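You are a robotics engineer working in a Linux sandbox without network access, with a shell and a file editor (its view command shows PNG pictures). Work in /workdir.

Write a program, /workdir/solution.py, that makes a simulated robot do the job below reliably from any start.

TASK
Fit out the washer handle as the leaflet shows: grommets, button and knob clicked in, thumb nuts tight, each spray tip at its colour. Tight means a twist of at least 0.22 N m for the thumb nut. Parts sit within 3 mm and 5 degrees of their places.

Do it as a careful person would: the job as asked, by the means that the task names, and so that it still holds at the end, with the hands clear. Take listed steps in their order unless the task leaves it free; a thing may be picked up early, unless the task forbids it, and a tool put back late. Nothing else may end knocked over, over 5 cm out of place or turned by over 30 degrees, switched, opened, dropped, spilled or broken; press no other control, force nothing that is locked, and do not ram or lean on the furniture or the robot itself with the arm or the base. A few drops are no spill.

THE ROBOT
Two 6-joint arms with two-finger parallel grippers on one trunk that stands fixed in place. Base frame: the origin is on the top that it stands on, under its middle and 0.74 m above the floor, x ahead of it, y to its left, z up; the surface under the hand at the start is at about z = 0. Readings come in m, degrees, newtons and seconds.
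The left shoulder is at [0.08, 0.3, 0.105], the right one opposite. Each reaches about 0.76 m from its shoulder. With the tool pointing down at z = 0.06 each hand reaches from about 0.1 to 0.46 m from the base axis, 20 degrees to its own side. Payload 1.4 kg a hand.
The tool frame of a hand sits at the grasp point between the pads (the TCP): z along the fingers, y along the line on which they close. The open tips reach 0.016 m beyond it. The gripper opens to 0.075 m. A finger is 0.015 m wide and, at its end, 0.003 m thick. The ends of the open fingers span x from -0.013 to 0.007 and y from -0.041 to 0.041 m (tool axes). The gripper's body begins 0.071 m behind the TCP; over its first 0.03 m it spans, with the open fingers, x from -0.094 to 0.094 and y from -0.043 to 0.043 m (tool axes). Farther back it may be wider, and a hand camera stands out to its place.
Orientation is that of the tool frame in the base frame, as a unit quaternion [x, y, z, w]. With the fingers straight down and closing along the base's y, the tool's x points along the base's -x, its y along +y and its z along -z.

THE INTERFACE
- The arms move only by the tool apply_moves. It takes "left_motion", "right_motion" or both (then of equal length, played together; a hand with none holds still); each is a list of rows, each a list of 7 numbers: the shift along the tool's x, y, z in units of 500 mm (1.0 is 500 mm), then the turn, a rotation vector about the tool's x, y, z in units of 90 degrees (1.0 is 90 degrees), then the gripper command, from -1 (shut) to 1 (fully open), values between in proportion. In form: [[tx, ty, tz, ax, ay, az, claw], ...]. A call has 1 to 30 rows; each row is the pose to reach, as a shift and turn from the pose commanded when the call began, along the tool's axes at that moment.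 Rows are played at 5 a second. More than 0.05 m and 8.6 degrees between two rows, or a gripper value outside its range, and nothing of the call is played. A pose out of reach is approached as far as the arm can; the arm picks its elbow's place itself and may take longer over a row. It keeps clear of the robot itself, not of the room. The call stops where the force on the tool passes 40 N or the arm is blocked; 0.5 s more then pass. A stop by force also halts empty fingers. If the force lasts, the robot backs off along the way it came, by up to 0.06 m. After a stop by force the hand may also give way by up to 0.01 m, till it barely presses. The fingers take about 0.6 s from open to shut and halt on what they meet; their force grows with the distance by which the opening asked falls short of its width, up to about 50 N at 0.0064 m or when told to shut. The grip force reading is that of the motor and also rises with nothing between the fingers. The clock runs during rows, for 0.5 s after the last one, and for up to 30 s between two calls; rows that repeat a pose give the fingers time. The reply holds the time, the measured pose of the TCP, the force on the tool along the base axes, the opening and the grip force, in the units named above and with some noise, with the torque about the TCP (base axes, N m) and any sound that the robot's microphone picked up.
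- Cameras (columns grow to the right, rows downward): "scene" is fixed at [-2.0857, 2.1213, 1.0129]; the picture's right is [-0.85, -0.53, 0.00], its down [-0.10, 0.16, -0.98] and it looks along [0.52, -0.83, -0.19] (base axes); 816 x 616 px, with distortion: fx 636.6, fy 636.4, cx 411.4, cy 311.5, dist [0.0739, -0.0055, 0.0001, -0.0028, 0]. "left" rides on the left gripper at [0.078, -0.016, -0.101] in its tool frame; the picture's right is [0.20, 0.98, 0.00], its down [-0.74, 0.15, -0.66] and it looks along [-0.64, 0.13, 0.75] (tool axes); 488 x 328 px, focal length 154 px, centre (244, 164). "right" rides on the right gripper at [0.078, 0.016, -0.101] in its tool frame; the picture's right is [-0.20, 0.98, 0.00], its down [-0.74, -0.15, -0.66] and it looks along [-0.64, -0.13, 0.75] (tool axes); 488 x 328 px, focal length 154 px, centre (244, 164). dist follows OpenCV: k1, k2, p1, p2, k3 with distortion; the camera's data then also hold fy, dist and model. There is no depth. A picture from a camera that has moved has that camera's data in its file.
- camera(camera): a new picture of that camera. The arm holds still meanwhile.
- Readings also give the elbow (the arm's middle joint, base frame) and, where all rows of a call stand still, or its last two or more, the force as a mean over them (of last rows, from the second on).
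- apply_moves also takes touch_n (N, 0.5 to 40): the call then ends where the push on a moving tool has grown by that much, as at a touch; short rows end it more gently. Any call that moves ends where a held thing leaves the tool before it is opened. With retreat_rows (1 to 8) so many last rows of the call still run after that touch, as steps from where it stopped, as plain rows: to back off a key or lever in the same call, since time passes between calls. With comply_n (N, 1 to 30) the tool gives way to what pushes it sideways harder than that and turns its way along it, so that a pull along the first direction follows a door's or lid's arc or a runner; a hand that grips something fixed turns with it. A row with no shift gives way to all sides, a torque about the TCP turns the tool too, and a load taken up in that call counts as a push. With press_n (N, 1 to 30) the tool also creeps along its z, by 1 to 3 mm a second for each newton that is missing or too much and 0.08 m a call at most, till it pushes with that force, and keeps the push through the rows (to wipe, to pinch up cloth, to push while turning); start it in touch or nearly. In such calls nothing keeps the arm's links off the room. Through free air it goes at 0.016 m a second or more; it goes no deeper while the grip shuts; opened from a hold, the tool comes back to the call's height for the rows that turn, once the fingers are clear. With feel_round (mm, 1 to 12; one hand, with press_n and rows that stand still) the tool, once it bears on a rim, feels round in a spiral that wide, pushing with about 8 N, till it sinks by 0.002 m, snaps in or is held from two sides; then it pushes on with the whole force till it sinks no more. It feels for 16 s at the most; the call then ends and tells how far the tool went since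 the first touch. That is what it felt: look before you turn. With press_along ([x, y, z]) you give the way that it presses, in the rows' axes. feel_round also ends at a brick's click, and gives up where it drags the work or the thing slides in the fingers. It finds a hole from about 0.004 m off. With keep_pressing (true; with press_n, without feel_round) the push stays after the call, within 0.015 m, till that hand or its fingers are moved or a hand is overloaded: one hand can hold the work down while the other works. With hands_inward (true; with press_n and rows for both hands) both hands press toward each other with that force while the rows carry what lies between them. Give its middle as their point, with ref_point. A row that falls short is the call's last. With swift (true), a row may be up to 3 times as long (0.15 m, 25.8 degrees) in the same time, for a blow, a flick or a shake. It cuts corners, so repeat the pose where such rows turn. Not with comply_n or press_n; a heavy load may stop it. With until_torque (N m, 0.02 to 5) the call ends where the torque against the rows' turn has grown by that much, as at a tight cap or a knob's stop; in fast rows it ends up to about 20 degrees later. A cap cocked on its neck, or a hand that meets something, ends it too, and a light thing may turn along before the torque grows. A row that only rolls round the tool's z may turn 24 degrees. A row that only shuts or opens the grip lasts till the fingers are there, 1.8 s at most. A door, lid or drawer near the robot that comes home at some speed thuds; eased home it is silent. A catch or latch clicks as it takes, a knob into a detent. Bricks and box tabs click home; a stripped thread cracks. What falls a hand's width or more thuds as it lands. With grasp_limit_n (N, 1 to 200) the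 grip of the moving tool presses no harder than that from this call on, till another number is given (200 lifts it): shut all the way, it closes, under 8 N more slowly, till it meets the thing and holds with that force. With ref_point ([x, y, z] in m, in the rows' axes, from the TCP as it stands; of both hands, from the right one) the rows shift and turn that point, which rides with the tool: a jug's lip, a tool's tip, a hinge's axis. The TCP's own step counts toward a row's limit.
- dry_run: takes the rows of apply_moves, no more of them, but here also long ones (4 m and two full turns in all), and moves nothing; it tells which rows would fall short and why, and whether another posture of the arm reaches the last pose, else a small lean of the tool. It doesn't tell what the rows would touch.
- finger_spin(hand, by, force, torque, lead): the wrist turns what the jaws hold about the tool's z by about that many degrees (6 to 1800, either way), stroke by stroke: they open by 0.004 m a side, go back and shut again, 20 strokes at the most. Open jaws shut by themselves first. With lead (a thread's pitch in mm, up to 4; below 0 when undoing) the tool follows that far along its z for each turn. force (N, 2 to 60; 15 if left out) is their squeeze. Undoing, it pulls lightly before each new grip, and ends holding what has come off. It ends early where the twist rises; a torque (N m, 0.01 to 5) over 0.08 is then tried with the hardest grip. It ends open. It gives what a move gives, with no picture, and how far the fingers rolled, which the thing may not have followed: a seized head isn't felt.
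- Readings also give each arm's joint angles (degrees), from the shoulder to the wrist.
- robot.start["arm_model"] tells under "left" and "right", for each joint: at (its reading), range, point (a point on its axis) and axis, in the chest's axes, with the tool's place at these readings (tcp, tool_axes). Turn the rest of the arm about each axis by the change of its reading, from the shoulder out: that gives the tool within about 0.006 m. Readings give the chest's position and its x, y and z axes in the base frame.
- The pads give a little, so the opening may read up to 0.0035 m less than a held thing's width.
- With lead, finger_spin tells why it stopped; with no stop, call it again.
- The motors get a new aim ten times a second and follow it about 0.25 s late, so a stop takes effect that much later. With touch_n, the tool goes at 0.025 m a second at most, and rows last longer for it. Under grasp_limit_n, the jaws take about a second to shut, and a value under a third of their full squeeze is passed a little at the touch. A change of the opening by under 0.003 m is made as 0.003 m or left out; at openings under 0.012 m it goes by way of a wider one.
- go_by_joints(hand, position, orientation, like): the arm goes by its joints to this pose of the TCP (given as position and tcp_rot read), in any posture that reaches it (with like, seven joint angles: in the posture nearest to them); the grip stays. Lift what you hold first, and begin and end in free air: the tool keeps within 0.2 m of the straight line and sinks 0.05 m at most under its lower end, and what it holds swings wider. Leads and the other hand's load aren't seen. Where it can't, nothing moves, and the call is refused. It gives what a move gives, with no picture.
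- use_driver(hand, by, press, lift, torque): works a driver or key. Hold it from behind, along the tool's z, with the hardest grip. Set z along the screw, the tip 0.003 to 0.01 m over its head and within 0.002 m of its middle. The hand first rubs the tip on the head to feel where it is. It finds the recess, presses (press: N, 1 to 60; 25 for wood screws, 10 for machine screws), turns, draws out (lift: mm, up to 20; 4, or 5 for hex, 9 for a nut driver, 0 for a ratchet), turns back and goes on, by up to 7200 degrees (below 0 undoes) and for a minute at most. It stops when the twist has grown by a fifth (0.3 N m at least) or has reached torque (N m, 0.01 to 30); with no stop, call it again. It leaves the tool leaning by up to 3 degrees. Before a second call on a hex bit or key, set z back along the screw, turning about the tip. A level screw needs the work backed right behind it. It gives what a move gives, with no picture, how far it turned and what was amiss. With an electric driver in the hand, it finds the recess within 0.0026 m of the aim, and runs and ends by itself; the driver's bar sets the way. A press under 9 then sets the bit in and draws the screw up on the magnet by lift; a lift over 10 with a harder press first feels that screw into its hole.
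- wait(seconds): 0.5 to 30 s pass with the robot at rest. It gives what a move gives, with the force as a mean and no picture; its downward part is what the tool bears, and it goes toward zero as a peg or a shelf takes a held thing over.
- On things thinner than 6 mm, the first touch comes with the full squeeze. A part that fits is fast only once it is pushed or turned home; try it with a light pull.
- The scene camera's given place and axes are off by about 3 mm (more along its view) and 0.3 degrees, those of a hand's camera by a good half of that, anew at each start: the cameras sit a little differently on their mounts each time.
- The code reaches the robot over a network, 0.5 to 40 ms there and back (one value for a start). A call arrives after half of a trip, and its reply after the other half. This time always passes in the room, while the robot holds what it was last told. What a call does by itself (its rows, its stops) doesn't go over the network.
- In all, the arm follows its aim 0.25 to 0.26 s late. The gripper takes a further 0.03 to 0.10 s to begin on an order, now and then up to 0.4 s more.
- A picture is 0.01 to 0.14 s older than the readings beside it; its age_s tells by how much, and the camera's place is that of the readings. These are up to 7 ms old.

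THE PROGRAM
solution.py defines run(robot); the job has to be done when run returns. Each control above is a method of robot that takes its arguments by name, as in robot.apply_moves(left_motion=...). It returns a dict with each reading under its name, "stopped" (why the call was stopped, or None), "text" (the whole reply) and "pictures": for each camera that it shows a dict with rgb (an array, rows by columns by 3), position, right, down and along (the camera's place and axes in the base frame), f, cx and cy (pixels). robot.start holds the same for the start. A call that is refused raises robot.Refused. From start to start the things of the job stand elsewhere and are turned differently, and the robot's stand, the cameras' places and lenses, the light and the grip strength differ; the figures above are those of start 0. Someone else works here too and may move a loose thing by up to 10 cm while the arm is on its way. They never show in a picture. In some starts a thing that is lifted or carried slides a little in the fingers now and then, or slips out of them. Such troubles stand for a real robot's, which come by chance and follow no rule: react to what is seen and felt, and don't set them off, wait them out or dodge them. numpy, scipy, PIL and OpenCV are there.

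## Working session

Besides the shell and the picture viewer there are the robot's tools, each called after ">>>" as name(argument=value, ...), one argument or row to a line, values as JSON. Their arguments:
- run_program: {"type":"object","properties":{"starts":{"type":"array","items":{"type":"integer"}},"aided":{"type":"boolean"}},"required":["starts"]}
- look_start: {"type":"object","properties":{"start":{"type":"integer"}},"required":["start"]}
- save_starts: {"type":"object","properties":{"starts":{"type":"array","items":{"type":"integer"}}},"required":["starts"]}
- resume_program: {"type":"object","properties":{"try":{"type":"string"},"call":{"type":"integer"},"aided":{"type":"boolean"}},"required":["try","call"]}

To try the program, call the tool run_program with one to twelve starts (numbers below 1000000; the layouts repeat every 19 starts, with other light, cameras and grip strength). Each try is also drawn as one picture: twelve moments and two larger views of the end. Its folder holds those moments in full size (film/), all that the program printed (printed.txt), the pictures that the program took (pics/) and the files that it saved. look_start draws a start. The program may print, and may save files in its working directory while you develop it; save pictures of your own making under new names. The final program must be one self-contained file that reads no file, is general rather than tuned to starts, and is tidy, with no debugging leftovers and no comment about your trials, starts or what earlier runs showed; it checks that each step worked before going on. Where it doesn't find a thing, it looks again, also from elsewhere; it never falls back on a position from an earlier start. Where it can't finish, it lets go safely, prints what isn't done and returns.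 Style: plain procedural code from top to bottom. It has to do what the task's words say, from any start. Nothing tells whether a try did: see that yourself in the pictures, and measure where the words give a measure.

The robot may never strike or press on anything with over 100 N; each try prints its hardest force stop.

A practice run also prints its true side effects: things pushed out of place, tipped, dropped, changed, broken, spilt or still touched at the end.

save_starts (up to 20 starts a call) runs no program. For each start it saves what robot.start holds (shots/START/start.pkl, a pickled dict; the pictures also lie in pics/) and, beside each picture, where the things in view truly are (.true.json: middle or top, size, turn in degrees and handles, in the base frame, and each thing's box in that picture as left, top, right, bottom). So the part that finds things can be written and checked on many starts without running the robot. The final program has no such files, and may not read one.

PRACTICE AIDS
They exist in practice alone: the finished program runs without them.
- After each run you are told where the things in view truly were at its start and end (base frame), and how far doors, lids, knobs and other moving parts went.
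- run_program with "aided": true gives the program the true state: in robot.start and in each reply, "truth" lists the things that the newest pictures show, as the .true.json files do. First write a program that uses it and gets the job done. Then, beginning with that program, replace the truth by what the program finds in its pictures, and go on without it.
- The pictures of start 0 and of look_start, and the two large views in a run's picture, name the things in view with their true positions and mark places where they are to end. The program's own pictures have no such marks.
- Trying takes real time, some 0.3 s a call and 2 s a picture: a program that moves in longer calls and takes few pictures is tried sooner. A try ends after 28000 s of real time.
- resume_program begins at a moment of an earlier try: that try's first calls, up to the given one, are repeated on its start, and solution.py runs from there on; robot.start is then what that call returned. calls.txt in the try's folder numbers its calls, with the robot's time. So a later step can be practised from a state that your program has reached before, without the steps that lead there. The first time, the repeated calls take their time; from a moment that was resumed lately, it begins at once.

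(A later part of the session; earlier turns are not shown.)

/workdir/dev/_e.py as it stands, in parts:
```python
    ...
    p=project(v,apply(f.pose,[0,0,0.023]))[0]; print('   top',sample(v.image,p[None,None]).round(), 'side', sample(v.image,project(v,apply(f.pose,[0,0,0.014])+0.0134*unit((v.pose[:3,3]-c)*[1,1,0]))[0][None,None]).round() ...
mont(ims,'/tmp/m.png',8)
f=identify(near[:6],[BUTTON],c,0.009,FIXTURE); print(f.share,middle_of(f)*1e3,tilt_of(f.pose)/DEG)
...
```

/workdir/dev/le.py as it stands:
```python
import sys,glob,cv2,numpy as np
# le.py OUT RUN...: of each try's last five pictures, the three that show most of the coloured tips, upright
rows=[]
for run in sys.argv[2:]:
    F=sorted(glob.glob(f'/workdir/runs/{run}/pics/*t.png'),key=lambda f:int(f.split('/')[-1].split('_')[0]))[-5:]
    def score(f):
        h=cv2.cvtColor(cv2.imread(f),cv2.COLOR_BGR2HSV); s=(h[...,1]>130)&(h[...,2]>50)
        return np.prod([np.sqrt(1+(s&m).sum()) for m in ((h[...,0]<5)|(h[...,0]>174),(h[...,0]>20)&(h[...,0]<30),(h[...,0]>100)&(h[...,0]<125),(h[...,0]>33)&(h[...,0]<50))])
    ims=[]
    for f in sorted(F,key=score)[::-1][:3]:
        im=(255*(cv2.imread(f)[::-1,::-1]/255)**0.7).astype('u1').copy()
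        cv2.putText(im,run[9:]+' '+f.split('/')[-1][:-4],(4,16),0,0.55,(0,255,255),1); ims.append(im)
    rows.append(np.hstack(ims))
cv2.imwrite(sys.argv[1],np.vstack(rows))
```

View /tmp/a.png

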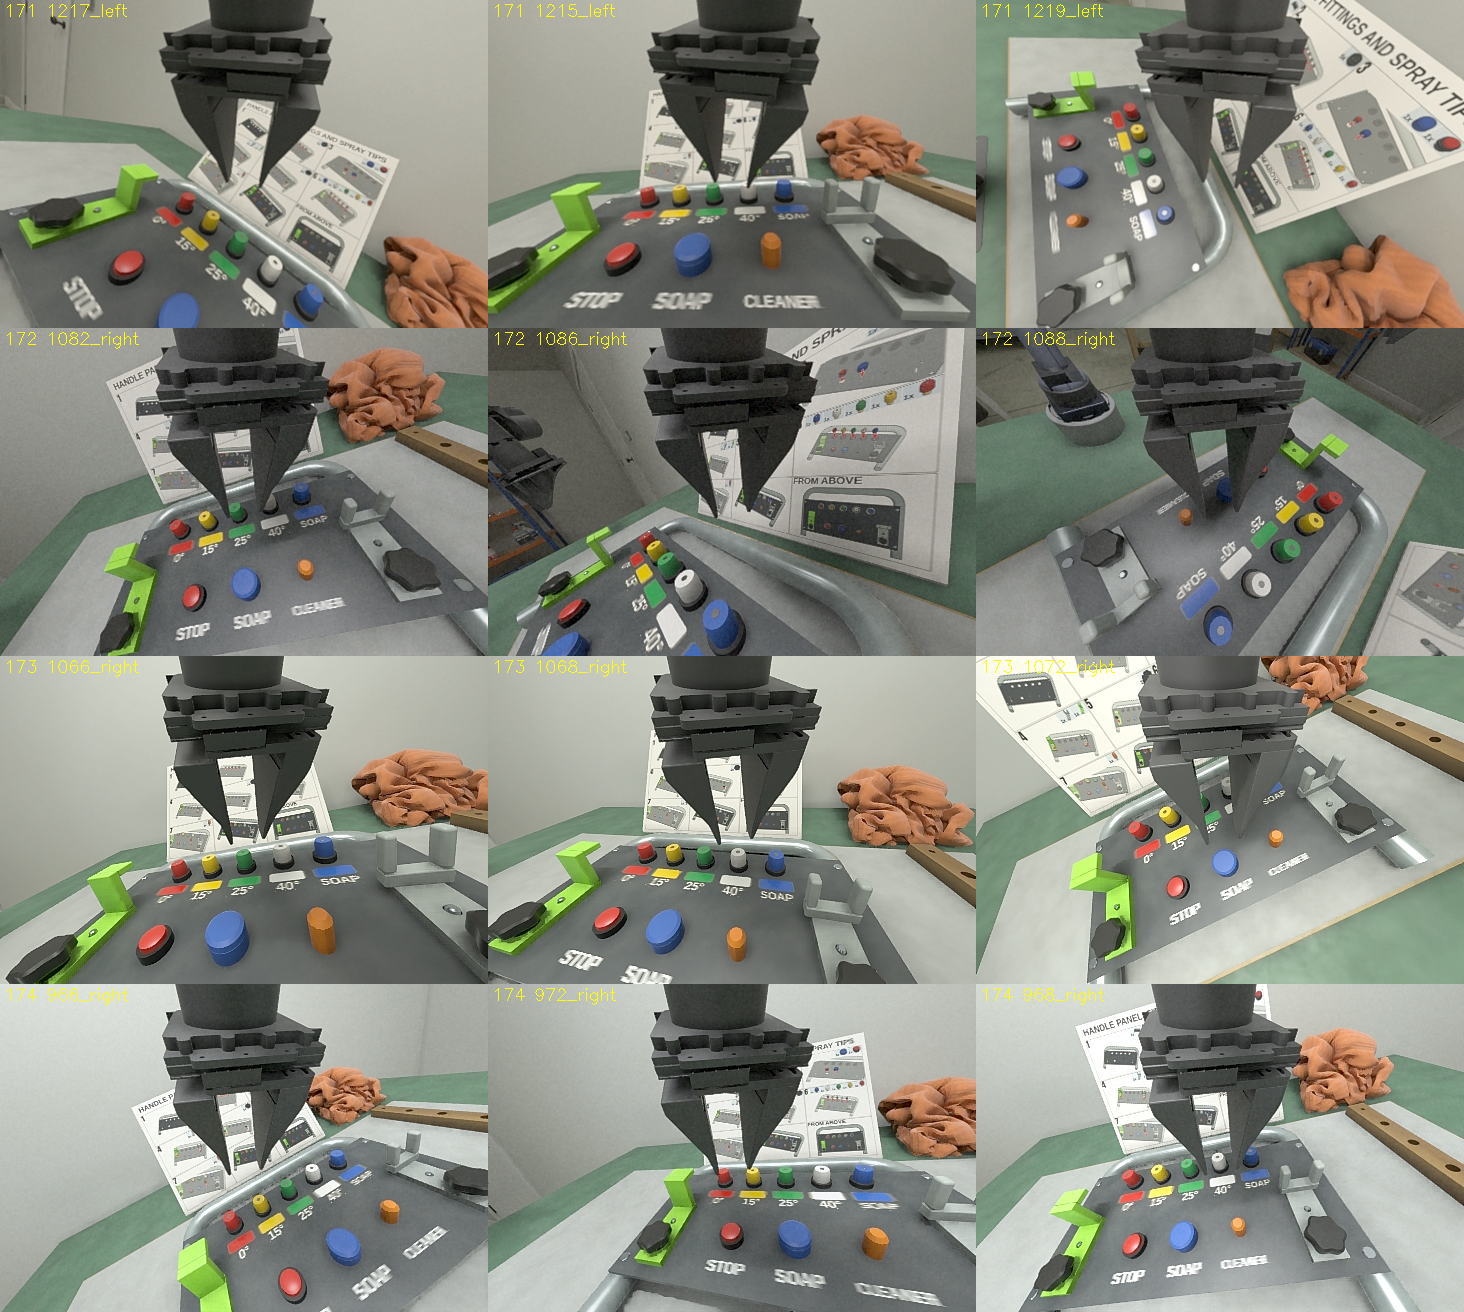

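View /tmp/b.png

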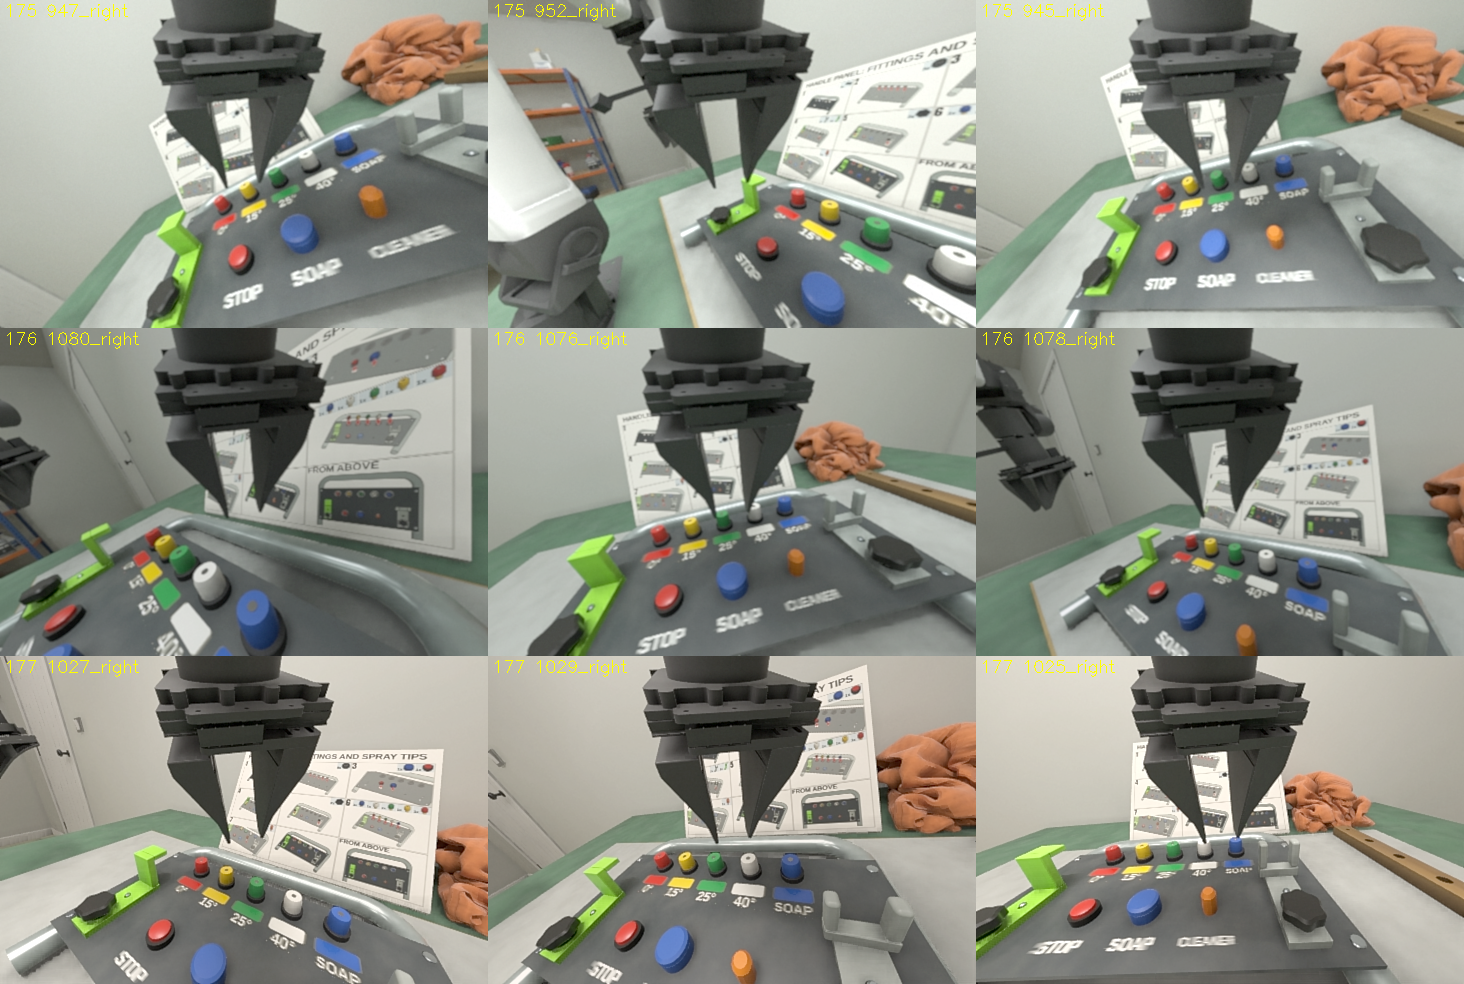

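View /tmp/c.png

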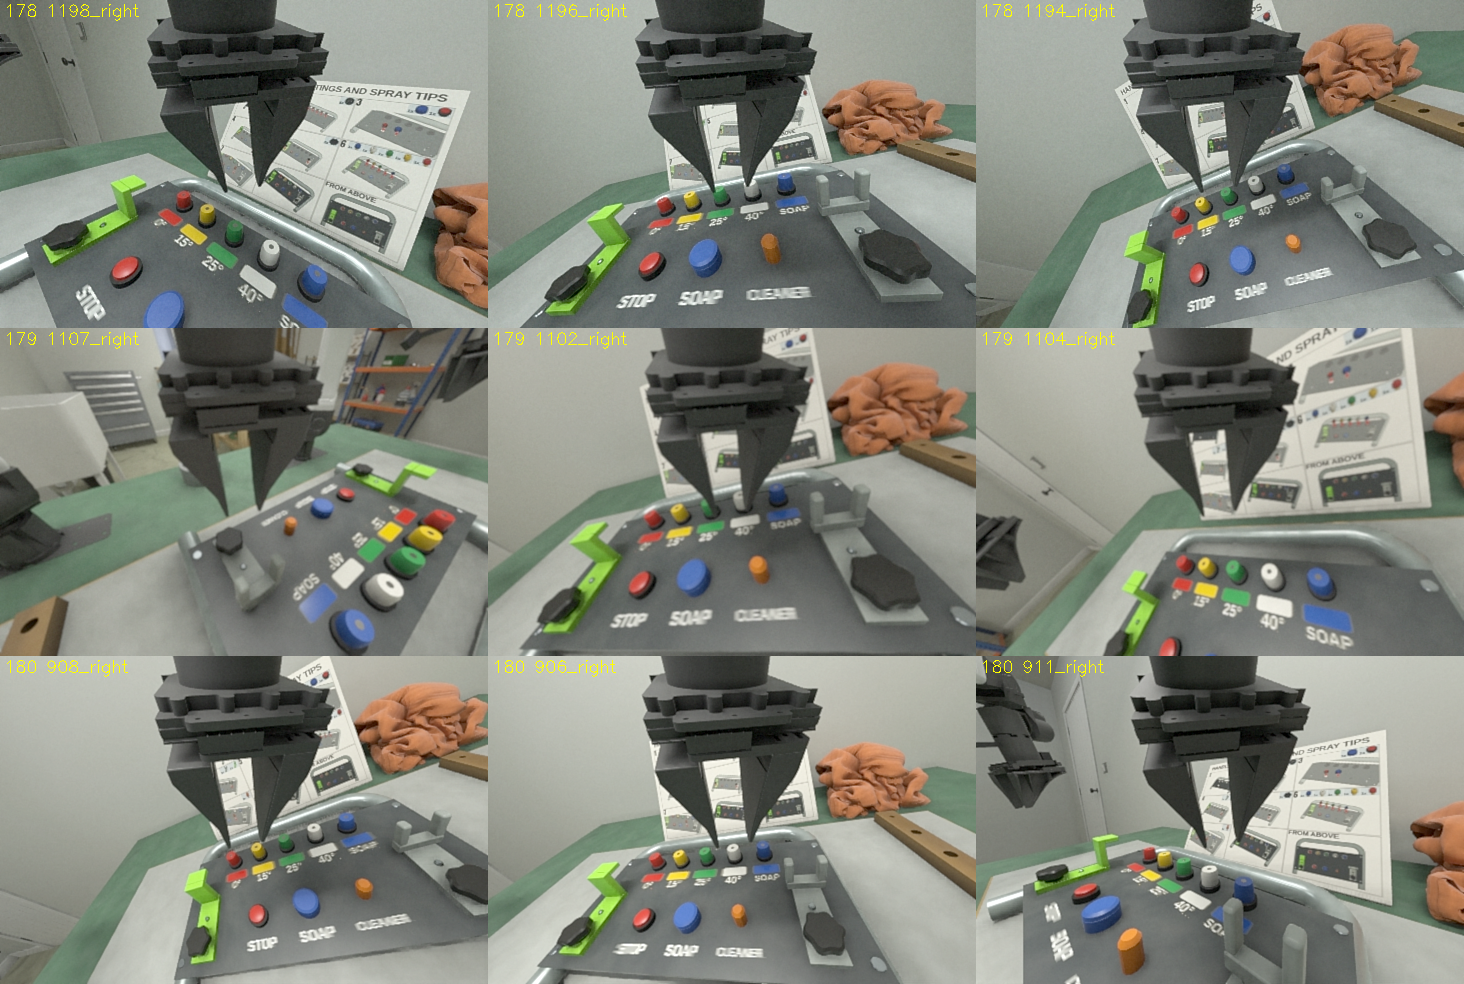

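```bash
cd /workdir; sed -n 1,6p solution.py; grep -n "#" solution.py | grep -v -- "------" | cut -c1-150; grep -n -i -E "trial|start [0-9]|earlier|batch|layout|debug|todo|tuned|sim" solution.py | cut -c1-140; grep -n "print(" solution.py | cut -c1-130; grep -n "heard\|thud\|snap\|pop" solution.py | cut -c1-140
```

```text
"""Fit out the washer handle as its leaflet shows.

All places are in the work frame: its origin lies on the bench under the middle of the handle's panel,
x points from the robot to the handle's grip, z up. Each arm calibrates itself against the panel and
the board in every picture that its hand camera takes.
"""
131:# An arm's calibration: base shift and turn, joint zeros, camera shift and turn, and sag per N m.
332:            # A part that has only shifted between the pads ends a call too; then the move goes on.
549:# The leaflet and the washing behind the board. The washing's hem is soft, so the fingers may brush it at need.
785:# A finger from its tip up: height in the tool frame, its far edge and its thickness.
796:# The room that the robot itself keeps free round an arm's foot, from the middle of that foot.
798:# The feet of the arms and of the trunk, in the base frame.
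1238:# From afar the button's thin black rim blurs with its red cap, so the search allows the rim either paint.
1273:# For each coloured paint: its hue and that hue's leeway in degrees, and the least saturation.
1276:# How much it tells against an edge that the same paint lies on its other side too.
1596:# Where each kind may be gripped, in mm: the point, the line of closing, the width, the depth on the pads and a cost.
1799:# Regions of the bench, each as x from, x to, y from, y to.
1905:# How far a part may be from where it is thought to be: when just gripped, when carried, and after a slip.
1910:# A grommet stays round only in a very light grip.
1912:# Where to aim in turn until a part enters: away from the camera and across its view.
1929:    # A bracket is held at its far end, so it swings as soon as its plate bears on the stud.
1957:        # The jaws stand where they were told to, so only the picture tells that a grommet is gone.
2018:        # A bracket has turned in the closing jaws.
11:from types import SimpleNamespace
24:class Record(SimpleNamespace):
1029:            batch = order[k:k + 40]
1030:            clear = batch[room(arm, poses[batch], OPEN_WIDTH, solids, load_of(arm)) > 0.022][:8]
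2456:        print("Nothing is done: the handle was not found.")
2472:    print("Not done: " + ", ".join(missing) + "." if missing else "All parts are fitted.")
271:    for sound in re.findall(r"snap|pop", " ".join(re.findall(r"heard: (.*)", reply["text"]))):
277:    """A snap tells that the part under the working hand has clicked in, a pop that it has come loose."""
280:    part.clicked, part.pushes = sound == "snap", 0
653:def snapshot(arm):
705:    view = snapshot(arm)
741:    view = snapshot(arm)
1469:        chosen.append(ranked.pop(int(np.argmax([value for value, _ in ranked])))[1])
1827:            views.append(snapshot(arm))
2028:        arm.failures.pop()
2187:    """Push down harder and harder, or until the part snaps home, then ease off."""
2245:        arm.failures.pop()
```

```bash
cd /workdir; cat > dev/sheet.py <<'E'
import sys,glob,cv2,numpy as np
# sheet.py RUN a b: contact sheet of the area round the fingertips in a try's pictures a..b (by count)
F=sorted(glob.glob(f'/workdir/runs/{sys.argv[1]}/pics/*t.png'),key=lambda f:int(f.split('/')[-1].split('_')[0]))[int(sys.argv[2]):int(sys.argv[3])]
ims=[]
for f in F:
    im=cv2.imread(f)[::-1,::-1][135:275,164:324]; im=cv2.resize((255*(im/255)**0.7).astype('u1'),(112,98),interpolation=cv2.INTER_AREA)
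    cv2.putText(im,f.split('/')[-1].split('_')[0],(2,11),0,0.38,(0,255,255),1); ims.append(im)
c=14
while len(ims)%c: ims.append(np.zeros_like(ims[0]))
cv2.imwrite('/tmp/m.png',np.vstack([np.hstack(ims[i:i+c]) for i in range(0,len(ims),c)]))
E
python dev/sheet.py 037_start171 24 192
```

```text
(no output)
```

View /tmp/m.png

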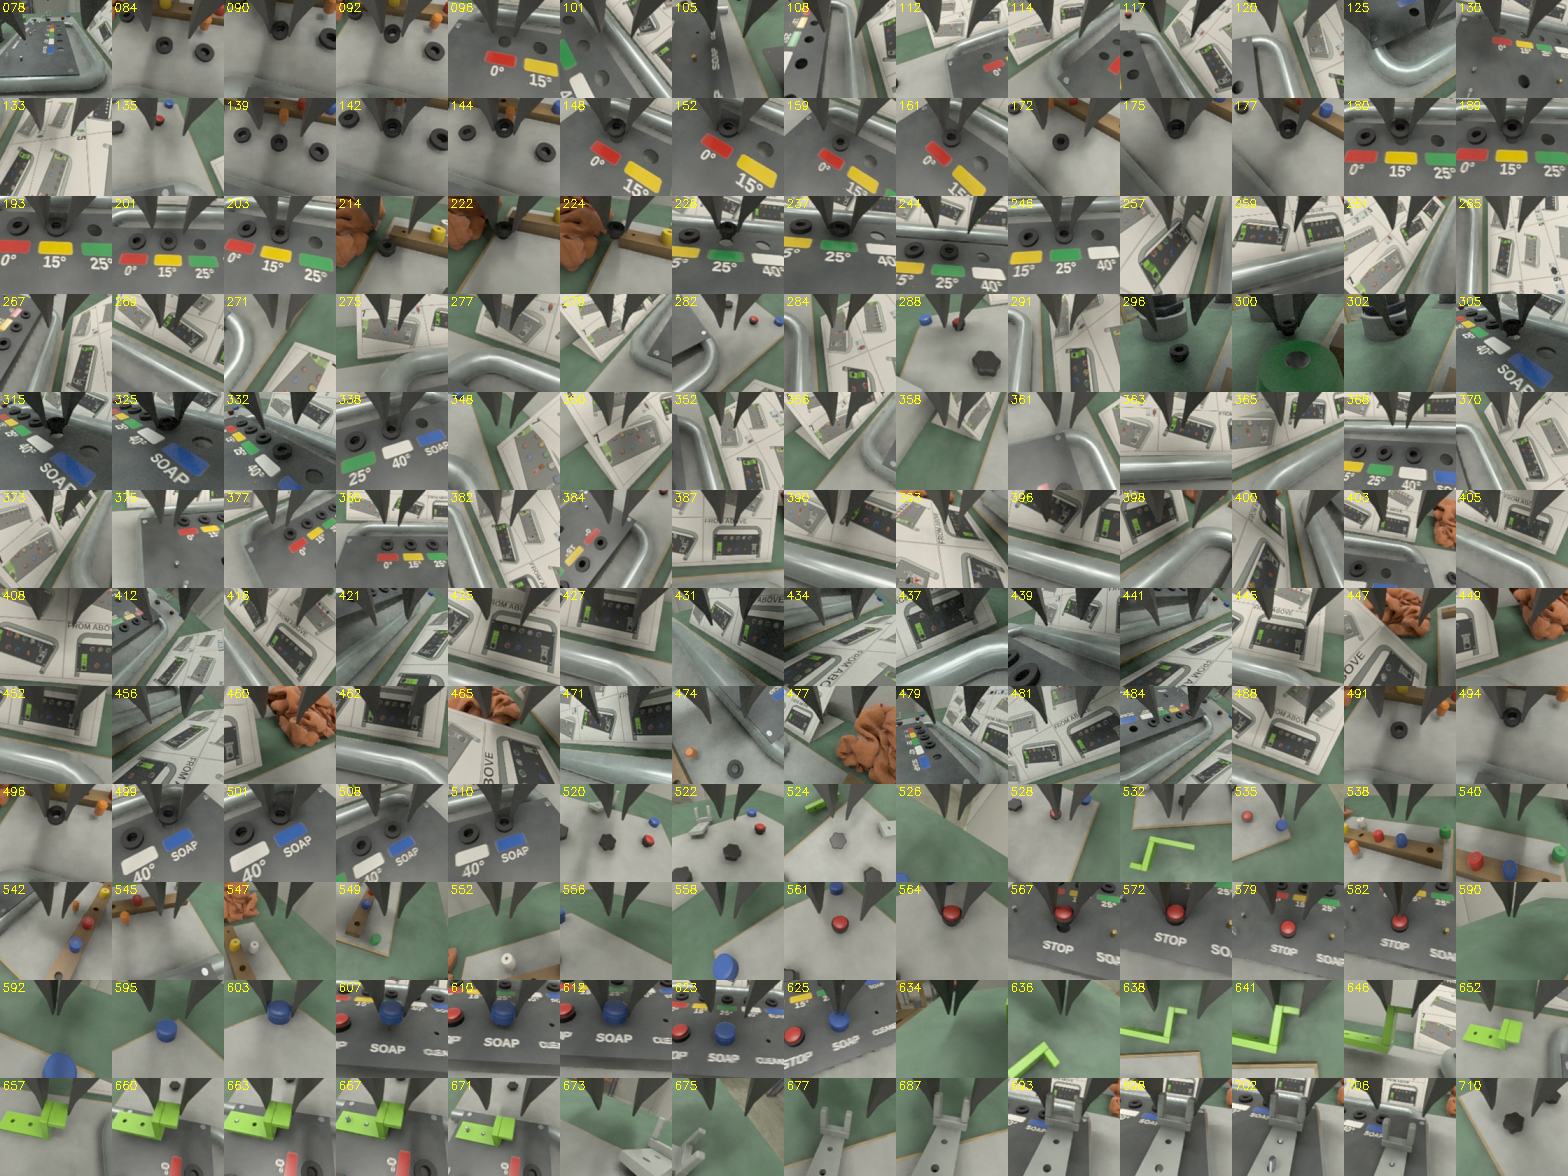

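```bash
cd /workdir; cmp solution.py final_037.py
```

```text
(no output)
```

>>> run_program(
  starts=[181,182,183,184,185,186,187,188,189,190],
)

```text
start 181: the program ran to its end; ended at 1398 s after 961 calls; force stops 0; side effects: none; picture: runs/038_start181/film.png
truly, at the start (base frame, m): washer handle middle [0.339, 0.19, 0.037], turned -90.0 degrees; spray tip middle [0.418, -0.195, 0.029], turned 166.0 degrees; spray tip middle [0.36, -0.15, 0.033], turned -90.0 degrees; hose hook middle [0.105, 0.487, 0.028], turned -89.0 degrees; gun holder middle [0.416, 0.47, 0.038], turned 86.0 degrees; tip cleaner middle [0.389, -0.245, 0.021], turned -57.0 degrees; grommet middle [0.335, -0.07, 0.02], turned -90.0 degrees; grommet middle [0.395, -0.07, 0.02], turned -90.0 degrees; grommet middle [0.474, -0.047, 0.02], turned 5.0 degrees; thumb nut middle [0.205, 0.573, 0.021], turned -38.0 degrees; thumb nut middle [0.318, 0.581, 0.021], turned -173.0 degrees; stop button middle [0.402, 0.632, 0.013], turned 53.0 degrees; soap knob middle [0.504, 0.508, 0.016], turned 30.0 degrees; handle board middle [0.335, 0.19, 0.016], turned -90.0 degrees; handle panel leaflet middle [0.615, 0.19, 0.133], turned -90.0 degrees; orange t-shirt middle [0.616, -0.184, 0.046], its own corners (two of the hem, then the upper outer ends) [[0.518, -0.141, 0.002], [0.55, -0.16, 0.001], [0.52, -0.224, 0.03], [0.52, -0.209, 0.004]], the middle of its top edge [0.675, -0.205, 0.079], 12% lying open
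truly, at the end (base frame, m): washer handle middle [0.338, 0.191, 0.037], turned -90.0 degrees; spray tip middle [0.374, 0.291, 0.055], turned -3.0 degrees; spray tip middle [0.374, 0.241, 0.055], turned -142.0 degrees; spray tip middle [0.374, 0.191, 0.055], turned -34.0 degrees; spray tip middle [0.375, 0.141, 0.055], turned -71.0 degrees; spray tip middle [0.374, 0.091, 0.055], turned -55.0 degrees; hose hook middle [0.287, 0.335, 0.073], turned -90.0 degrees; gun holder middle [0.277, 0.047, 0.072], turned -90.0 degrees; tip cleaner middle [0.274, 0.126, 0.049], turned -29.0 degrees; grommet middle [0.374, 0.091, 0.047], turned -91.0 degrees; grommet middle [0.374, 0.141, 0.047], turned 18.0 degrees; grommet middle [0.374, 0.191, 0.047], turned -51.0 degrees; grommet middle [0.374, 0.241, 0.047], turned -56.0 degrees; grommet middle [0.374, 0.291, 0.047], turned 68.0 degrees; thumb nut middle [0.255, 0.336, 0.063], turned -117.0 degrees; stop button middle [0.274, 0.256, 0.048], turned -20.0 degrees
All parts are fitted.

start 182: the program ran to its end; ended at 1339 s after 899 calls; force stops 0; side effects: none; picture: runs/038_start182/film.png
truly, at the start (base frame, m): washer handle middle [0.34, 0.096, 0.037], turned -91.0 degrees; spray tip middle [0.404, -0.205, 0.029], turned 2.0 degrees; spray tip middle [0.361, -0.21, 0.029], turned 67.0 degrees; hose hook middle [0.231, 0.381, 0.04], turned 86.0 degrees; gun holder middle [0.387, 0.356, 0.038], turned -91.0 degrees; tip cleaner middle [0.336, -0.295, 0.033], turned 111.0 degrees; grommet middle [0.333, -0.164, 0.02], turned -91.0 degrees; grommet middle [0.393, -0.165, 0.02], turned -91.0 degrees; grommet middle [0.453, -0.165, 0.02], turned -91.0 degrees; thumb nut middle [0.131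, 0.452, 0.009], turned -20.0 degrees; thumb nut middle [0.309, 0.518, 0.021], turned -79.0 degrees; stop button middle [0.363, 0.458, 0.024], turned -3.0 degrees; soap knob middle [0.411, 0.487, 0.021], turned 51.0 degrees; orange t-shirt middle [0.616, -0.284, 0.046], its own corners (two of the hem, then the upper outer ends) [[0.518, -0.241, 0.002], [0.55, -0.26, 0.001], [0.52, -0.324, 0.03], [0.52, -0.309, 0.004]], the middle of its top edge [0.675, -0.305, 0.079], 12% lying open; handle board middle [0.336, 0.096, 0.016], turned -91.0 degrees; handle panel leaflet middle [0.615, 0.09, 0.133], turned -90.0 degrees
truly, at the end (base frame, m): washer handle middle [0.338, 0.099, 0.037], turned -91.0 degrees; spray tip middle [0.376, 0.148, 0.055], turned 14.0 degrees; spray tip middle [0.374, 0.048, 0.055], turned 30.0 degrees; hose hook middle [0.289, 0.245, 0.073], turned -91.0 degrees; gun holder middle [0.276, -0.045, 0.072], turned -91.0 degrees; tip cleaner middle [0.274, 0.034, 0.049], turned 171.0 degrees; grommet middle [0.373, -0.002, 0.047], turned 60.0 degrees; grommet middle [0.376, 0.198, 0.047], turned 83.0 degrees; grommet middle [0.375, 0.148, 0.047], turned -43.0 degrees; grommet middle [0.375, 0.098, 0.047], turned -62.0 degrees; grommet middle [0.374, 0.048, 0.047], turned -90.0 degrees; thumb nut middle [0.253, -0.045, 0.063], turned -167.0 degrees; thumb nut middle [0.257, 0.245, 0.063], turned -118.0 degrees; soap knob middle [0.275, 0.1, 0.056], turned -16.0 degrees; blue tray middle [0.195, 0.53, -0.196], turned -90.0 degrees
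All parts are fitted.

start 183: the program ran to its end; ended at 1821 s after 1144 calls; force stops 0; side effects: none; picture: runs/038_start183/film.png
truly, at the start (base frame, m): washer handle middle [0.339, 0.14, 0.037], turned -90.0 degrees; spray tip middle [0.31, -0.2, 0.033], turned -90.0 degrees; spray tip middle [0.41, -0.2, 0.033], turned -90.0 degrees; spray tip middle [0.184, -0.185, 0.033], turned 80.0 degrees; spray tip middle [0.339, -0.236, 0.029], turned -174.0 degrees; hose hook middle [0.131, 0.446, 0.032], turned 40.0 degrees; gun holder middle [0.414, 0.54, 0.038], turned -53.0 degrees; tip cleaner middle [0.38, -0.235, 0.033], turned -26.0 degrees; grommet middle [0.335, -0.12, 0.02], turned -90.0 degrees; grommet middle [0.353, -0.17, 0.02], turned 22.0 degrees; grommet middle [0.484, -0.114, 0.02], turned -58.0 degrees; thumb nut middle [0.135, 0.517, 0.009], turned 31.0 degrees; thumb nut middle [0.29, 0.48, 0.021], turned -90.0 degrees; stop button middle [0.324, 0.543, 0.024], turned -54.0 degrees; soap knob middle [0.462, 0.446, 0.021], turned -59.0 degrees; handle board middle [0.335, 0.14, 0.016], turned -90.0 degrees
truly, at the end (base frame, m): washer handle middle [0.338, 0.141, 0.037], turned -90.0 degrees; spray tip middle [0.375, 0.241, 0.055], turned -41.0 degrees; spray tip middle [0.375, 0.191, 0.055], turned -41.0 degrees; spray tip middle [0.375, 0.141, 0.055], turned -150.0 degrees; spray tip middle [0.375, 0.091, 0.055], turned 113.0 degrees; hose hook middle [0.288, 0.286, 0.073], turned -92.0 degrees; gun holder middle [0.276, -0.003, 0.072], turned -92.0 degrees; grommet middle [0.375, 0.141, 0.047], turned 38.0 degrees; grommet middle [0.375, 0.191, 0.047], turned -42.0 degrees; grommet middle [0.375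, 0.241, 0.047], turned -39.0 degrees; grommet middle [0.374, 0.041, 0.047], turned 128.0 degrees; grommet middle [0.374, 0.091, 0.047], turned -9.0 degrees; thumb nut middle [0.255, 0.286, 0.063], turned -177.0 degrees; stop button middle [0.275, 0.206, 0.048], turned -150.0 degrees; soap knob middle [0.275, 0.141, 0.056], turned -118.0 degrees; blue tray middle [0.195, 0.58, -0.196], turned -90.0 degrees
All parts are fitted.

start 184: the program ran to its end; ended at 2637 s after 1362 calls; force stops 0; side effects: none; picture: runs/038_start184/film.png
truly, at the start (base frame, m): washer handle middle [0.339, 0.19, 0.037], turned -90.0 degrees; spray tip middle [0.345, -0.197, 0.029], turned -119.0 degrees; spray tip middle [0.41, -0.15, 0.033], turned -90.0 degrees; spray tip middle [0.382, -0.196, 0.029], turned -2.0 degrees; hose hook middle [0.252, 0.452, 0.04], turned 88.0 degrees; gun holder middle [0.468, 0.61, 0.038], turned 83.0 degrees; tip cleaner middle [0.484, -0.178, 0.033], turned -169.0 degrees; grommet middle [0.335, -0.07, 0.02], turned -90.0 degrees; grommet middle [0.409, -0.055, 0.02], turned 134.0 degrees; grommet middle [0.455, -0.07, 0.02], turned -90.0 degrees; thumb nut middle [0.222, 0.596, 0.021], turned -92.0 degrees; thumb nut middle [0.304, 0.589, 0.021], turned 118.0 degrees; stop button middle [0.351, 0.658, 0.012], turned 129.0 degrees; soap knob middle [0.489, 0.515, 0.021], turned -167.0 degrees; handle board middle [0.335, 0.19, 0.016], turned -90.0 degrees; handle panel leaflet middle [0.615, 0.201, 0.133], turned -89.0 degrees
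truly, at the end (base frame, m): washer handle middle [0.337, 0.191, 0.037], turned -90.0 degrees; spray tip middle [0.374, 0.291, 0.055], turned -84.0 degrees; spray tip middle [0.374, 0.241, 0.055], turned -42.0 degrees; spray tip middle [0.374, 0.191, 0.055], turned -46.0 degrees; spray tip middle [0.374, 0.14, 0.055], turned 33.0 degrees; spray tip middle [0.373, 0.091, 0.055], turned -48.0 degrees; hose hook middle [0.287, 0.336, 0.073], turned -90.0 degrees; gun holder middle [0.276, 0.047, 0.072], turned -90.0 degrees; tip cleaner middle [0.274, 0.126, 0.049], turned -164.0 degrees; grommet middle [0.374, 0.091, 0.047], turned 37.0 degrees; grommet middle [0.374, 0.141, 0.047], turned -78.0 degrees; grommet middle [0.374, 0.241, 0.047], turned -49.0 degrees; grommet middle [0.374, 0.291, 0.047], turned 172.0 degrees; grommet middle [0.374, 0.191, 0.047], turned -73.0 degrees; thumb nut middle [0.255, 0.336, 0.063], turned -161.0 degrees; thumb nut middle [0.253, 0.046, 0.063], turned -5.0 degrees
All parts are fitted.

start 185: the program ran to its end; ended at 1456 s after 972 calls; force stops 0; side effects: none; picture: runs/038_start185/film.png
truly, at the start (base frame, m): washer handle middle [0.339, 0.04, 0.037], turned -90.0 degrees; spray tip middle [0.301, -0.266, 0.029], turned 60.0 degrees; spray tip middle [0.417, -0.347, 0.029], turned 87.0 degrees; spray tip middle [0.352, -0.344, 0.029], turned 64.0 degrees; hose hook middle [0.196, 0.305, 0.04], turned 103.0 degrees; gun holder middle [0.3, 0.434, 0.038], turned 90.0 degrees; tip cleaner middle [0.365, -0.389, 0.033], turned 11.0 degrees; grommet middle [0.275, -0.22, 0.02], turned -90.0 degrees; grommet middle [0.352, -0.214, 0.02], turned -90.0 degrees; grommet middle [0.412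, -0.241, 0.02], turned -159.0 degrees; grommet middle [0.485, -0.242, 0.02], turned 42.0 degrees; thumb nut middle [0.187, 0.406, 0.021], turned 176.0 degrees; thumb nut middle [0.29, 0.38, 0.021], turned -90.0 degrees; stop button middle [0.377, 0.428, 0.024], turned 119.0 degrees; soap knob middle [0.537, 0.314, 0.009], turned -140.0 degrees; orange t-shirt middle [0.616, -0.334, 0.046], its own corners (two of the hem, then the upper outer ends) [[0.518, -0.291, 0.002], [0.55, -0.31, 0.001], [0.52, -0.374, 0.03], [0.52, -0.359, 0.004]], the middle of its top edge [0.675, -0.355, 0.079], 12% lying open
truly, at the end (base frame, m): washer handle middle [0.338, 0.042, 0.037], turned -90.0 degrees; spray tip middle [0.375, 0.141, 0.055], turned 35.0 degrees; spray tip middle [0.375, 0.091, 0.055], turned 136.0 degrees; spray tip middle [0.374, -0.009, 0.055], turned 98.0 degrees; hose hook middle [0.287, 0.187, 0.073], turned -90.0 degrees; gun holder middle [0.276, -0.103, 0.072], turned -90.0 degrees; tip cleaner middle [0.273, -0.024, 0.049], turned 88.0 degrees; grommet middle [0.374, -0.059, 0.047], turned -73.0 degrees; grommet middle [0.374, 0.041, 0.047], turned -56.0 degrees; grommet middle [0.375, 0.091, 0.047], turned -153.0 degrees; grommet middle [0.375, 0.141, 0.047], turned -107.0 degrees; grommet middle [0.374, -0.009, 0.047], turned -136.0 degrees; thumb nut middle [0.254, -0.103, 0.063], turned 2.0 degrees; stop button middle [0.275, 0.107, 0.048], turned 50.0 degrees; soap knob middle [0.274, 0.042, 0.056], turned -6.0 degrees; folded orange t-shirt middle [0.193, -0.371, -0.17], turned -179.0 degrees
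All parts are fitted.

start 186: the program ran to its end; ended at 1475 s after 1047 calls; force stops 0; side effects: none; picture: runs/038_start186/film.png
truly, at the start (base frame, m): washer handle middle [0.339, -0.01, 0.037], turned -90.0 degrees; spray tip middle [0.302, -0.383, 0.029], turned -39.0 degrees; spray tip middle [0.41, -0.35, 0.033], turned -90.0 degrees; spray tip middle [0.392, -0.398, 0.029], turned -144.0 degrees; gun holder middle [0.449, 0.282, 0.038], turned 161.0 degrees; tip cleaner middle [0.34, -0.289, 0.033], turned -57.0 degrees; grommet middle [0.161, -0.308, 0.008], turned 129.0 degrees; grommet middle [0.291, -0.296, 0.02], turned 106.0 degrees; grommet middle [0.338, -0.248, 0.02], turned 6.0 degrees; grommet middle [0.398, -0.295, 0.02], turned 111.0 degrees; grommet middle [0.468, -0.317, 0.02], turned -127.0 degrees; thumb nut middle [0.2, 0.416, 0.021], turned -30.0 degrees; thumb nut middle [0.328, 0.412, 0.021], turned -42.0 degrees; stop button middle [0.403, 0.407, 0.024], turned -21.0 degrees; soap knob middle [0.486, 0.38, 0.021], turned 148.0 degrees; orange t-shirt middle [0.616, -0.384, 0.046], its own corners (two of the hem, then the upper outer ends) [[0.518, -0.341, 0.002], [0.55, -0.36, 0.001], [0.52, -0.424, 0.03], [0.52, -0.409, 0.004]], the middle of its top edge [0.675, -0.405, 0.079], 12% lying open
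truly, at the end (base frame, m): washer handle middle [0.337, -0.009, 0.037], turned -90.0 degrees; spray tip middle [0.373, 0.09, 0.055], turned 65.0 degrees; spray tip middle [0.373, 0.04, 0.055], turned -33.0 degrees; spray tip middle [0.373, -0.01, 0.055], turned -83.0 degrees; spray tip middle [0.372, -0.06, 0.055], turned -101.0 degrees; spray tip middle [0.372, -0.11, 0.055], turned -46.0 degrees; gun holder middle [0.276, -0.154, 0.072], turned -90.0 degrees; tip cleaner middle [0.272, -0.075, 0.049], turned -20.0 degrees; grommet middle [0.372, -0.11, 0.047], turned -73.0 degrees; grommet middle [0.373, -0.06, 0.047], turned -172.0 degrees; thumb nut middle [0.254, 0.136, 0.063], turned 172.0 degrees; thumb nut middle [0.252, -0.154, 0.063], turned 171.0 degrees; stop button middle [0.274, 0.056, 0.048], turned -88.0 degrees; soap knob middle [0.273, -0.009, 0.056], turned 76.0 degrees; folded orange t-shirt middle [0.193, -0.421, -0.17], turned -179.0 degrees; folded orange t-shirt middle [0.198, -0.415, -0.189], turned 179.0 degrees
All parts are fitted.

start 187: the program ran to its end; ended at 1593 s after 1105 calls; force stops 0; side effects: none; picture: runs/038_start187/film.png
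truly, at the start (base frame, m): washer handle middle [0.339, 0.09, 0.037], turned -90.0 degrees; spray tip middle [0.316, -0.28, 0.029], turned 70.0 degrees; spray tip middle [0.41, -0.25, 0.033], turned -90.0 degrees; spray tip middle [0.124, -0.25, 0.017], turned 75.0 degrees; spray tip middle [0.36, -0.25, 0.033], turned -90.0 degrees; spray tip middle [0.26, -0.25, 0.033], turned -90.0 degrees; hose hook middle [0.152, 0.487, 0.028], turned 0.0 degrees; gun holder middle [0.383, 0.35, 0.038], turned -90.0 degrees; tip cleaner middle [0.347, -0.215, 0.033], turned -2.0 degrees; grommet middle [0.147, -0.125, 0.008], turned 152.0 degrees; grommet middle [0.278, -0.191, 0.02], turned -149.0 degrees; grommet middle [0.335, -0.17, 0.02], turned -90.0 degrees; grommet middle [0.422, -0.195, 0.02], turned -179.0 degrees; grommet middle [0.473, -0.177, 0.02], turned 138.0 degrees; thumb nut middle [0.29, 0.43, 0.021], turned -90.0 degrees; stop button middle [0.318, 0.495, 0.024], turned 133.0 degrees
truly, at the end (base frame, m): washer handle middle [0.338, 0.091, 0.037], turned -90.0 degrees; spray tip middle [0.374, 0.191, 0.055], turned 58.0 degrees; spray tip middle [0.374, 0.141, 0.055], turned -46.0 degrees; spray tip middle [0.374, 0.092, 0.055], turned 166.0 degrees; spray tip middle [0.374, 0.041, 0.055], turned -34.0 degrees; spray tip middle [0.373, -0.009, 0.055], turned -65.0 degrees; hose hook middle [0.287, 0.237, 0.073], turned -90.0 degrees; gun holder middle [0.277, -0.054, 0.072], turned -91.0 degrees; tip cleaner middle [0.275, 0.026, 0.049], turned -13.0 degrees; grommet middle [0.374, 0.041, 0.047], turned 144.0 degrees; grommet middle [0.374, 0.141, 0.047], turned -103.0 degrees; grommet middle [0.374, 0.191, 0.047], turned -80.0 degrees; grommet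 middle [0.374, -0.009, 0.047], turned -92.0 degrees; grommet middle [0.374, 0.091, 0.047], turned 175.0 degrees; thumb nut middle [0.254, 0.237, 0.063], turned 75.0 degrees; thumb nut middle [0.254, -0.053, 0.063], turned -176.0 degrees
All parts are fitted.

start 188: the program ran to its end; ended at 1747 s after 1321 calls; force stops 0; side effects: none; picture: runs/038_start188/film.png
truly, at the start (base frame, m): washer handle middle [0.339, 0.09, 0.037], turned -90.0 degrees; spray tip middle [0.332, -0.293, 0.023], turned -179.0 degrees; spray tip middle [0.423, -0.279, 0.029], turned -74.0 degrees; spray tip middle [0.376, -0.293, 0.029], turned -41.0 degrees; hose hook middle [0.202, 0.484, 0.04], turned -95.0 degrees; gun holder middle [0.437, 0.411, 0.038], turned -30.0 degrees; grommet middle [0.361, -0.219, 0.02], turned -80.0 degrees; grommet middle [0.387, -0.162, 0.02], turned 75.0 degrees; grommet middle [0.455, -0.17, 0.02], turned -90.0 degrees; thumb nut middle [0.19, 0.372, 0.021], turned -29.0 degrees; thumb nut middle [0.29, 0.43, 0.021], turned -90.0 degrees; stop button middle [0.34, 0.44, 0.024], turned -55.0 degrees; soap knob middle [0.4, 0.509, 0.021], turned -159.0 degrees; orange t-shirt middle [0.616, -0.284, 0.046], its own corners (two of the hem, then the upper outer ends) [[0.518, -0.241, 0.002], [0.55, -0.26, 0.001], [0.52, -0.324, 0.03], [0.52, -0.309, 0.004]], the middle of its top edge [0.675, -0.305, 0.079], 12% lying open; handle board middle [0.335, 0.09, 0.016], turned -90.0 degrees; handle panel leaflet middle [0.617, 0.105, 0.133], turned -90.0 degrees
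truly, at the end (base frame, m): washer handle middle [0.339, 0.092, 0.037], turned -90.0 degrees; spray tip middle [0.375, 0.192, 0.055], turned 4.0 degrees; spray tip middle [0.375, 0.091, 0.055], turned -22.0 degrees; spray tip middle [0.374, 0.041, 0.055], turned 8.0 degrees; spray tip middle [0.374, -0.008, 0.055], turned -63.0 degrees; hose hook middle [0.289, 0.238, 0.073], turned -90.0 degrees; gun holder middle [0.277, -0.053, 0.072], turned -91.0 degrees; grommet middle [0.375, -0.008, 0.047], turned -177.0 degrees; grommet middle [0.375, 0.042, 0.047], turned -67.0 degrees; grommet middle [0.375, 0.092, 0.047], turned 99.0 degrees; thumb nut middle [0.256, 0.237, 0.063], turned -119.0 degrees; thumb nut middle [0.254, -0.053, 0.063], turned -175.0 degrees; stop button middle [0.275, 0.157, 0.048], turned -114.0 degrees; soap knob middle [0.275, 0.092, 0.056], turned 131.0 degrees; blue tray middle [0.195, 0.53, -0.196], turned -90.0 degrees; folded orange t-shirt middle [0.193, -0.321, -0.17], turned -179.0 degrees
All parts are fitted.

start 189: the program ran to its end; ended at 1284 s after 897 calls; force stops 0; side effects: none; picture: runs/038_start189/film.png
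truly, at the start (base frame, m): washer handle middle [0.289, 0.24, 0.037], turned -90.0 degrees; spray tip middle [0.359, -0.127, 0.029], turned -79.0 degrees; hose hook middle [0.077, 0.528, 0.028], turned -123.0 degrees; gun holder middle [0.284, 0.652, 0.038], turned 64.0 degrees; grommet middle [0.386, -0.008, 0.02], turned -176.0 degrees; thumb nut middle [0.129, 0.632, 0.021], turned -57.0 degrees; thumb nut middle [0.242, 0.559, 0.021], turned 74.0 degrees; stop button middle [0.327, 0.546, 0.024], turned -135.0 degrees; soap knob middle [0.443, 0.646, 0.021], turned -130.0 degrees; handle board middle [0.285, 0.24, 0.016], turned -90.0 degrees; handle panel leaflet middle [0.566, 0.211, 0.133], turned -90.0 degrees; orange t-shirt middle [0.566, -0.134, 0.046], its own corners (two of the hem, then the upper outer ends) [[0.468, -0.091, 0.002], [0.5, -0.11, 0.001], [0.47, -0.174, 0.03], [0.47, -0.159, 0.004]], the middle of its top edge [0.625, -0.155, 0.079], 12% lying open; folded orange t-shirt middle [0.143, -0.171, -0.17], turned -179.0 degrees; folded orange t-shirt middle [0.148, -0.165, -0.189], turned 179.0 degrees
truly, at the end (base frame, m): washer handle middle [0.287, 0.241, 0.037], turned -90.0 degrees; spray tip middle [0.324, 0.341, 0.055], turned -20.0 degrees; spray tip middle [0.324, 0.291, 0.055], turned 12.0 degrees; spray tip middle [0.324, 0.241, 0.055], turned 80.0 degrees; spray tip middle [0.324, 0.191, 0.055], turned -47.0 degrees; spray tip middle [0.324, 0.141, 0.055], turned -56.0 degrees; hose hook middle [0.236, 0.386, 0.073], turned -89.0 degrees; gun holder middle [0.226, 0.096, 0.072], turned -91.0 degrees; tip cleaner middle [0.223, 0.176, 0.049], turned 92.0 degrees; grommet middle [0.324, 0.141, 0.047], turned 46.0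 degrees; grommet middle [0.324, 0.291, 0.047], turned -56.0 degrees; grommet middle [0.324, 0.191, 0.047], turned -27.0 degrees; grommet middle [0.324, 0.241, 0.047], turned -54.0 degrees; grommet middle [0.324, 0.341, 0.047], turned -147.0 degrees; thumb nut middle [0.204, 0.096, 0.063], turned 113.0 degrees; thumb nut middle [0.204, 0.386, 0.063], turned 1.0 degrees
All parts are fitted.

start 190: the program ran to its end; ended at 1475 s after 988 calls; force stops 0; side effects: none; picture: runs/038_start190/film.png
truly, at the start (base frame, m): washer handle middle [0.289, 0.24, 0.037], turned -90.0 degrees; spray tip middle [0.36, -0.1, 0.033], turned -90.0 degrees; spray tip middle [0.341, -0.137, 0.029], turned 57.0 degrees; hose hook middle [0.07, 0.601, 0.016], turned -71.0 degrees; gun holder middle [0.246, 0.671, 0.039], turned -31.0 degrees; grommet middle [0.428, -0.066, 0.02], turned 51.0 degrees; thumb nut middle [0.177, 0.551, 0.021], turned 11.0 degrees; thumb nut middle [0.266, 0.553, 0.021], turned -134.0 degrees; stop button middle [0.361, 0.576, 0.024], turned 117.0 degrees; soap knob middle [0.406, 0.652, 0.021], turned 64.0 degrees; handle panel leaflet middle [0.563, 0.258, 0.133], turned -91.0 degrees; handle board middle [0.285, 0.24, 0.016], turned -90.0 degrees; orange t-shirt middle [0.566, -0.134, 0.046], its own corners (two of the hem, then the upper outer ends) [[0.468, -0.091, 0.002], [0.5, -0.11, 0.001], [0.47, -0.174, 0.03], [0.47, -0.159, 0.004]], the middle of its top edge [0.625, -0.155, 0.079], 12% lying open; folded orange t-shirt middle [0.143, -0.171, -0.17], turned -179.0 degrees; folded orange t-shirt middle [0.148, -0.165, -0.189], turned 179.0 degrees
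truly, at the end (base frame, m): washer handle middle [0.288, 0.242, 0.037], turned -90.0 degrees; spray tip middle [0.324, 0.342, 0.055], turned -17.0 degrees; spray tip middle [0.324, 0.292, 0.055], turned -31.0 degrees; spray tip middle [0.323, 0.242, 0.055], turned 115.0 degrees; spray tip middle [0.323, 0.191, 0.055], turned 115.0 degrees; spray tip middle [0.323, 0.142, 0.055], turned -56.0 degrees; hose hook middle [0.237, 0.386, 0.073], turned -90.0 degrees; gun holder middle [0.226, 0.098, 0.072], turned -90.0 degrees; tip cleaner middle [0.223, 0.178, 0.049], turned 115.0 degrees; grommet middle [0.324, 0.142, 0.047], turned -112.0 degrees; grommet middle [0.324, 0.242, 0.047], turned -43.0 degrees; grommet middle [0.324, 0.292, 0.047], turned -17.0 degrees; grommet middle [0.324, 0.342, 0.047], turned 4.0 degrees; grommet middle [0.324, 0.192, 0.047], turned 100.0 degrees; thumb nut middle [0.205, 0.387, 0.063], turned -57.0 degrees; thumb nut middle [0.203, 0.097, 0.063], turned 50.0 degrees
All parts are fitted.
```

```bash
cd /workdir; sed -i 's/\[::-1\]\[:3\]/[::-1][:2]/' dev/le.py; python dev/le.py /tmp/a.png 038_start18{1,2,3,4,5}; python dev/le.py /tmp/b.png 038_start18{6,7,8,9} 038_start190; python -c "
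import cv2,numpy as np
cv2.imwrite('/tmp/c.png',np.hstack([cv2.imread('/tmp/a.png'),cv2.imread('/tmp/b.png')]))"; for r in runs/038_*; do echo -n "${r:14}:$(ls $r/pics/*t.png | wc -l) "; done; python dev/sheet.py 038_start184 22 218
```

```text
181:187 182:171 183:228 184:329 185:194 186:201 187:214 188:250 189:169 190:184 
```

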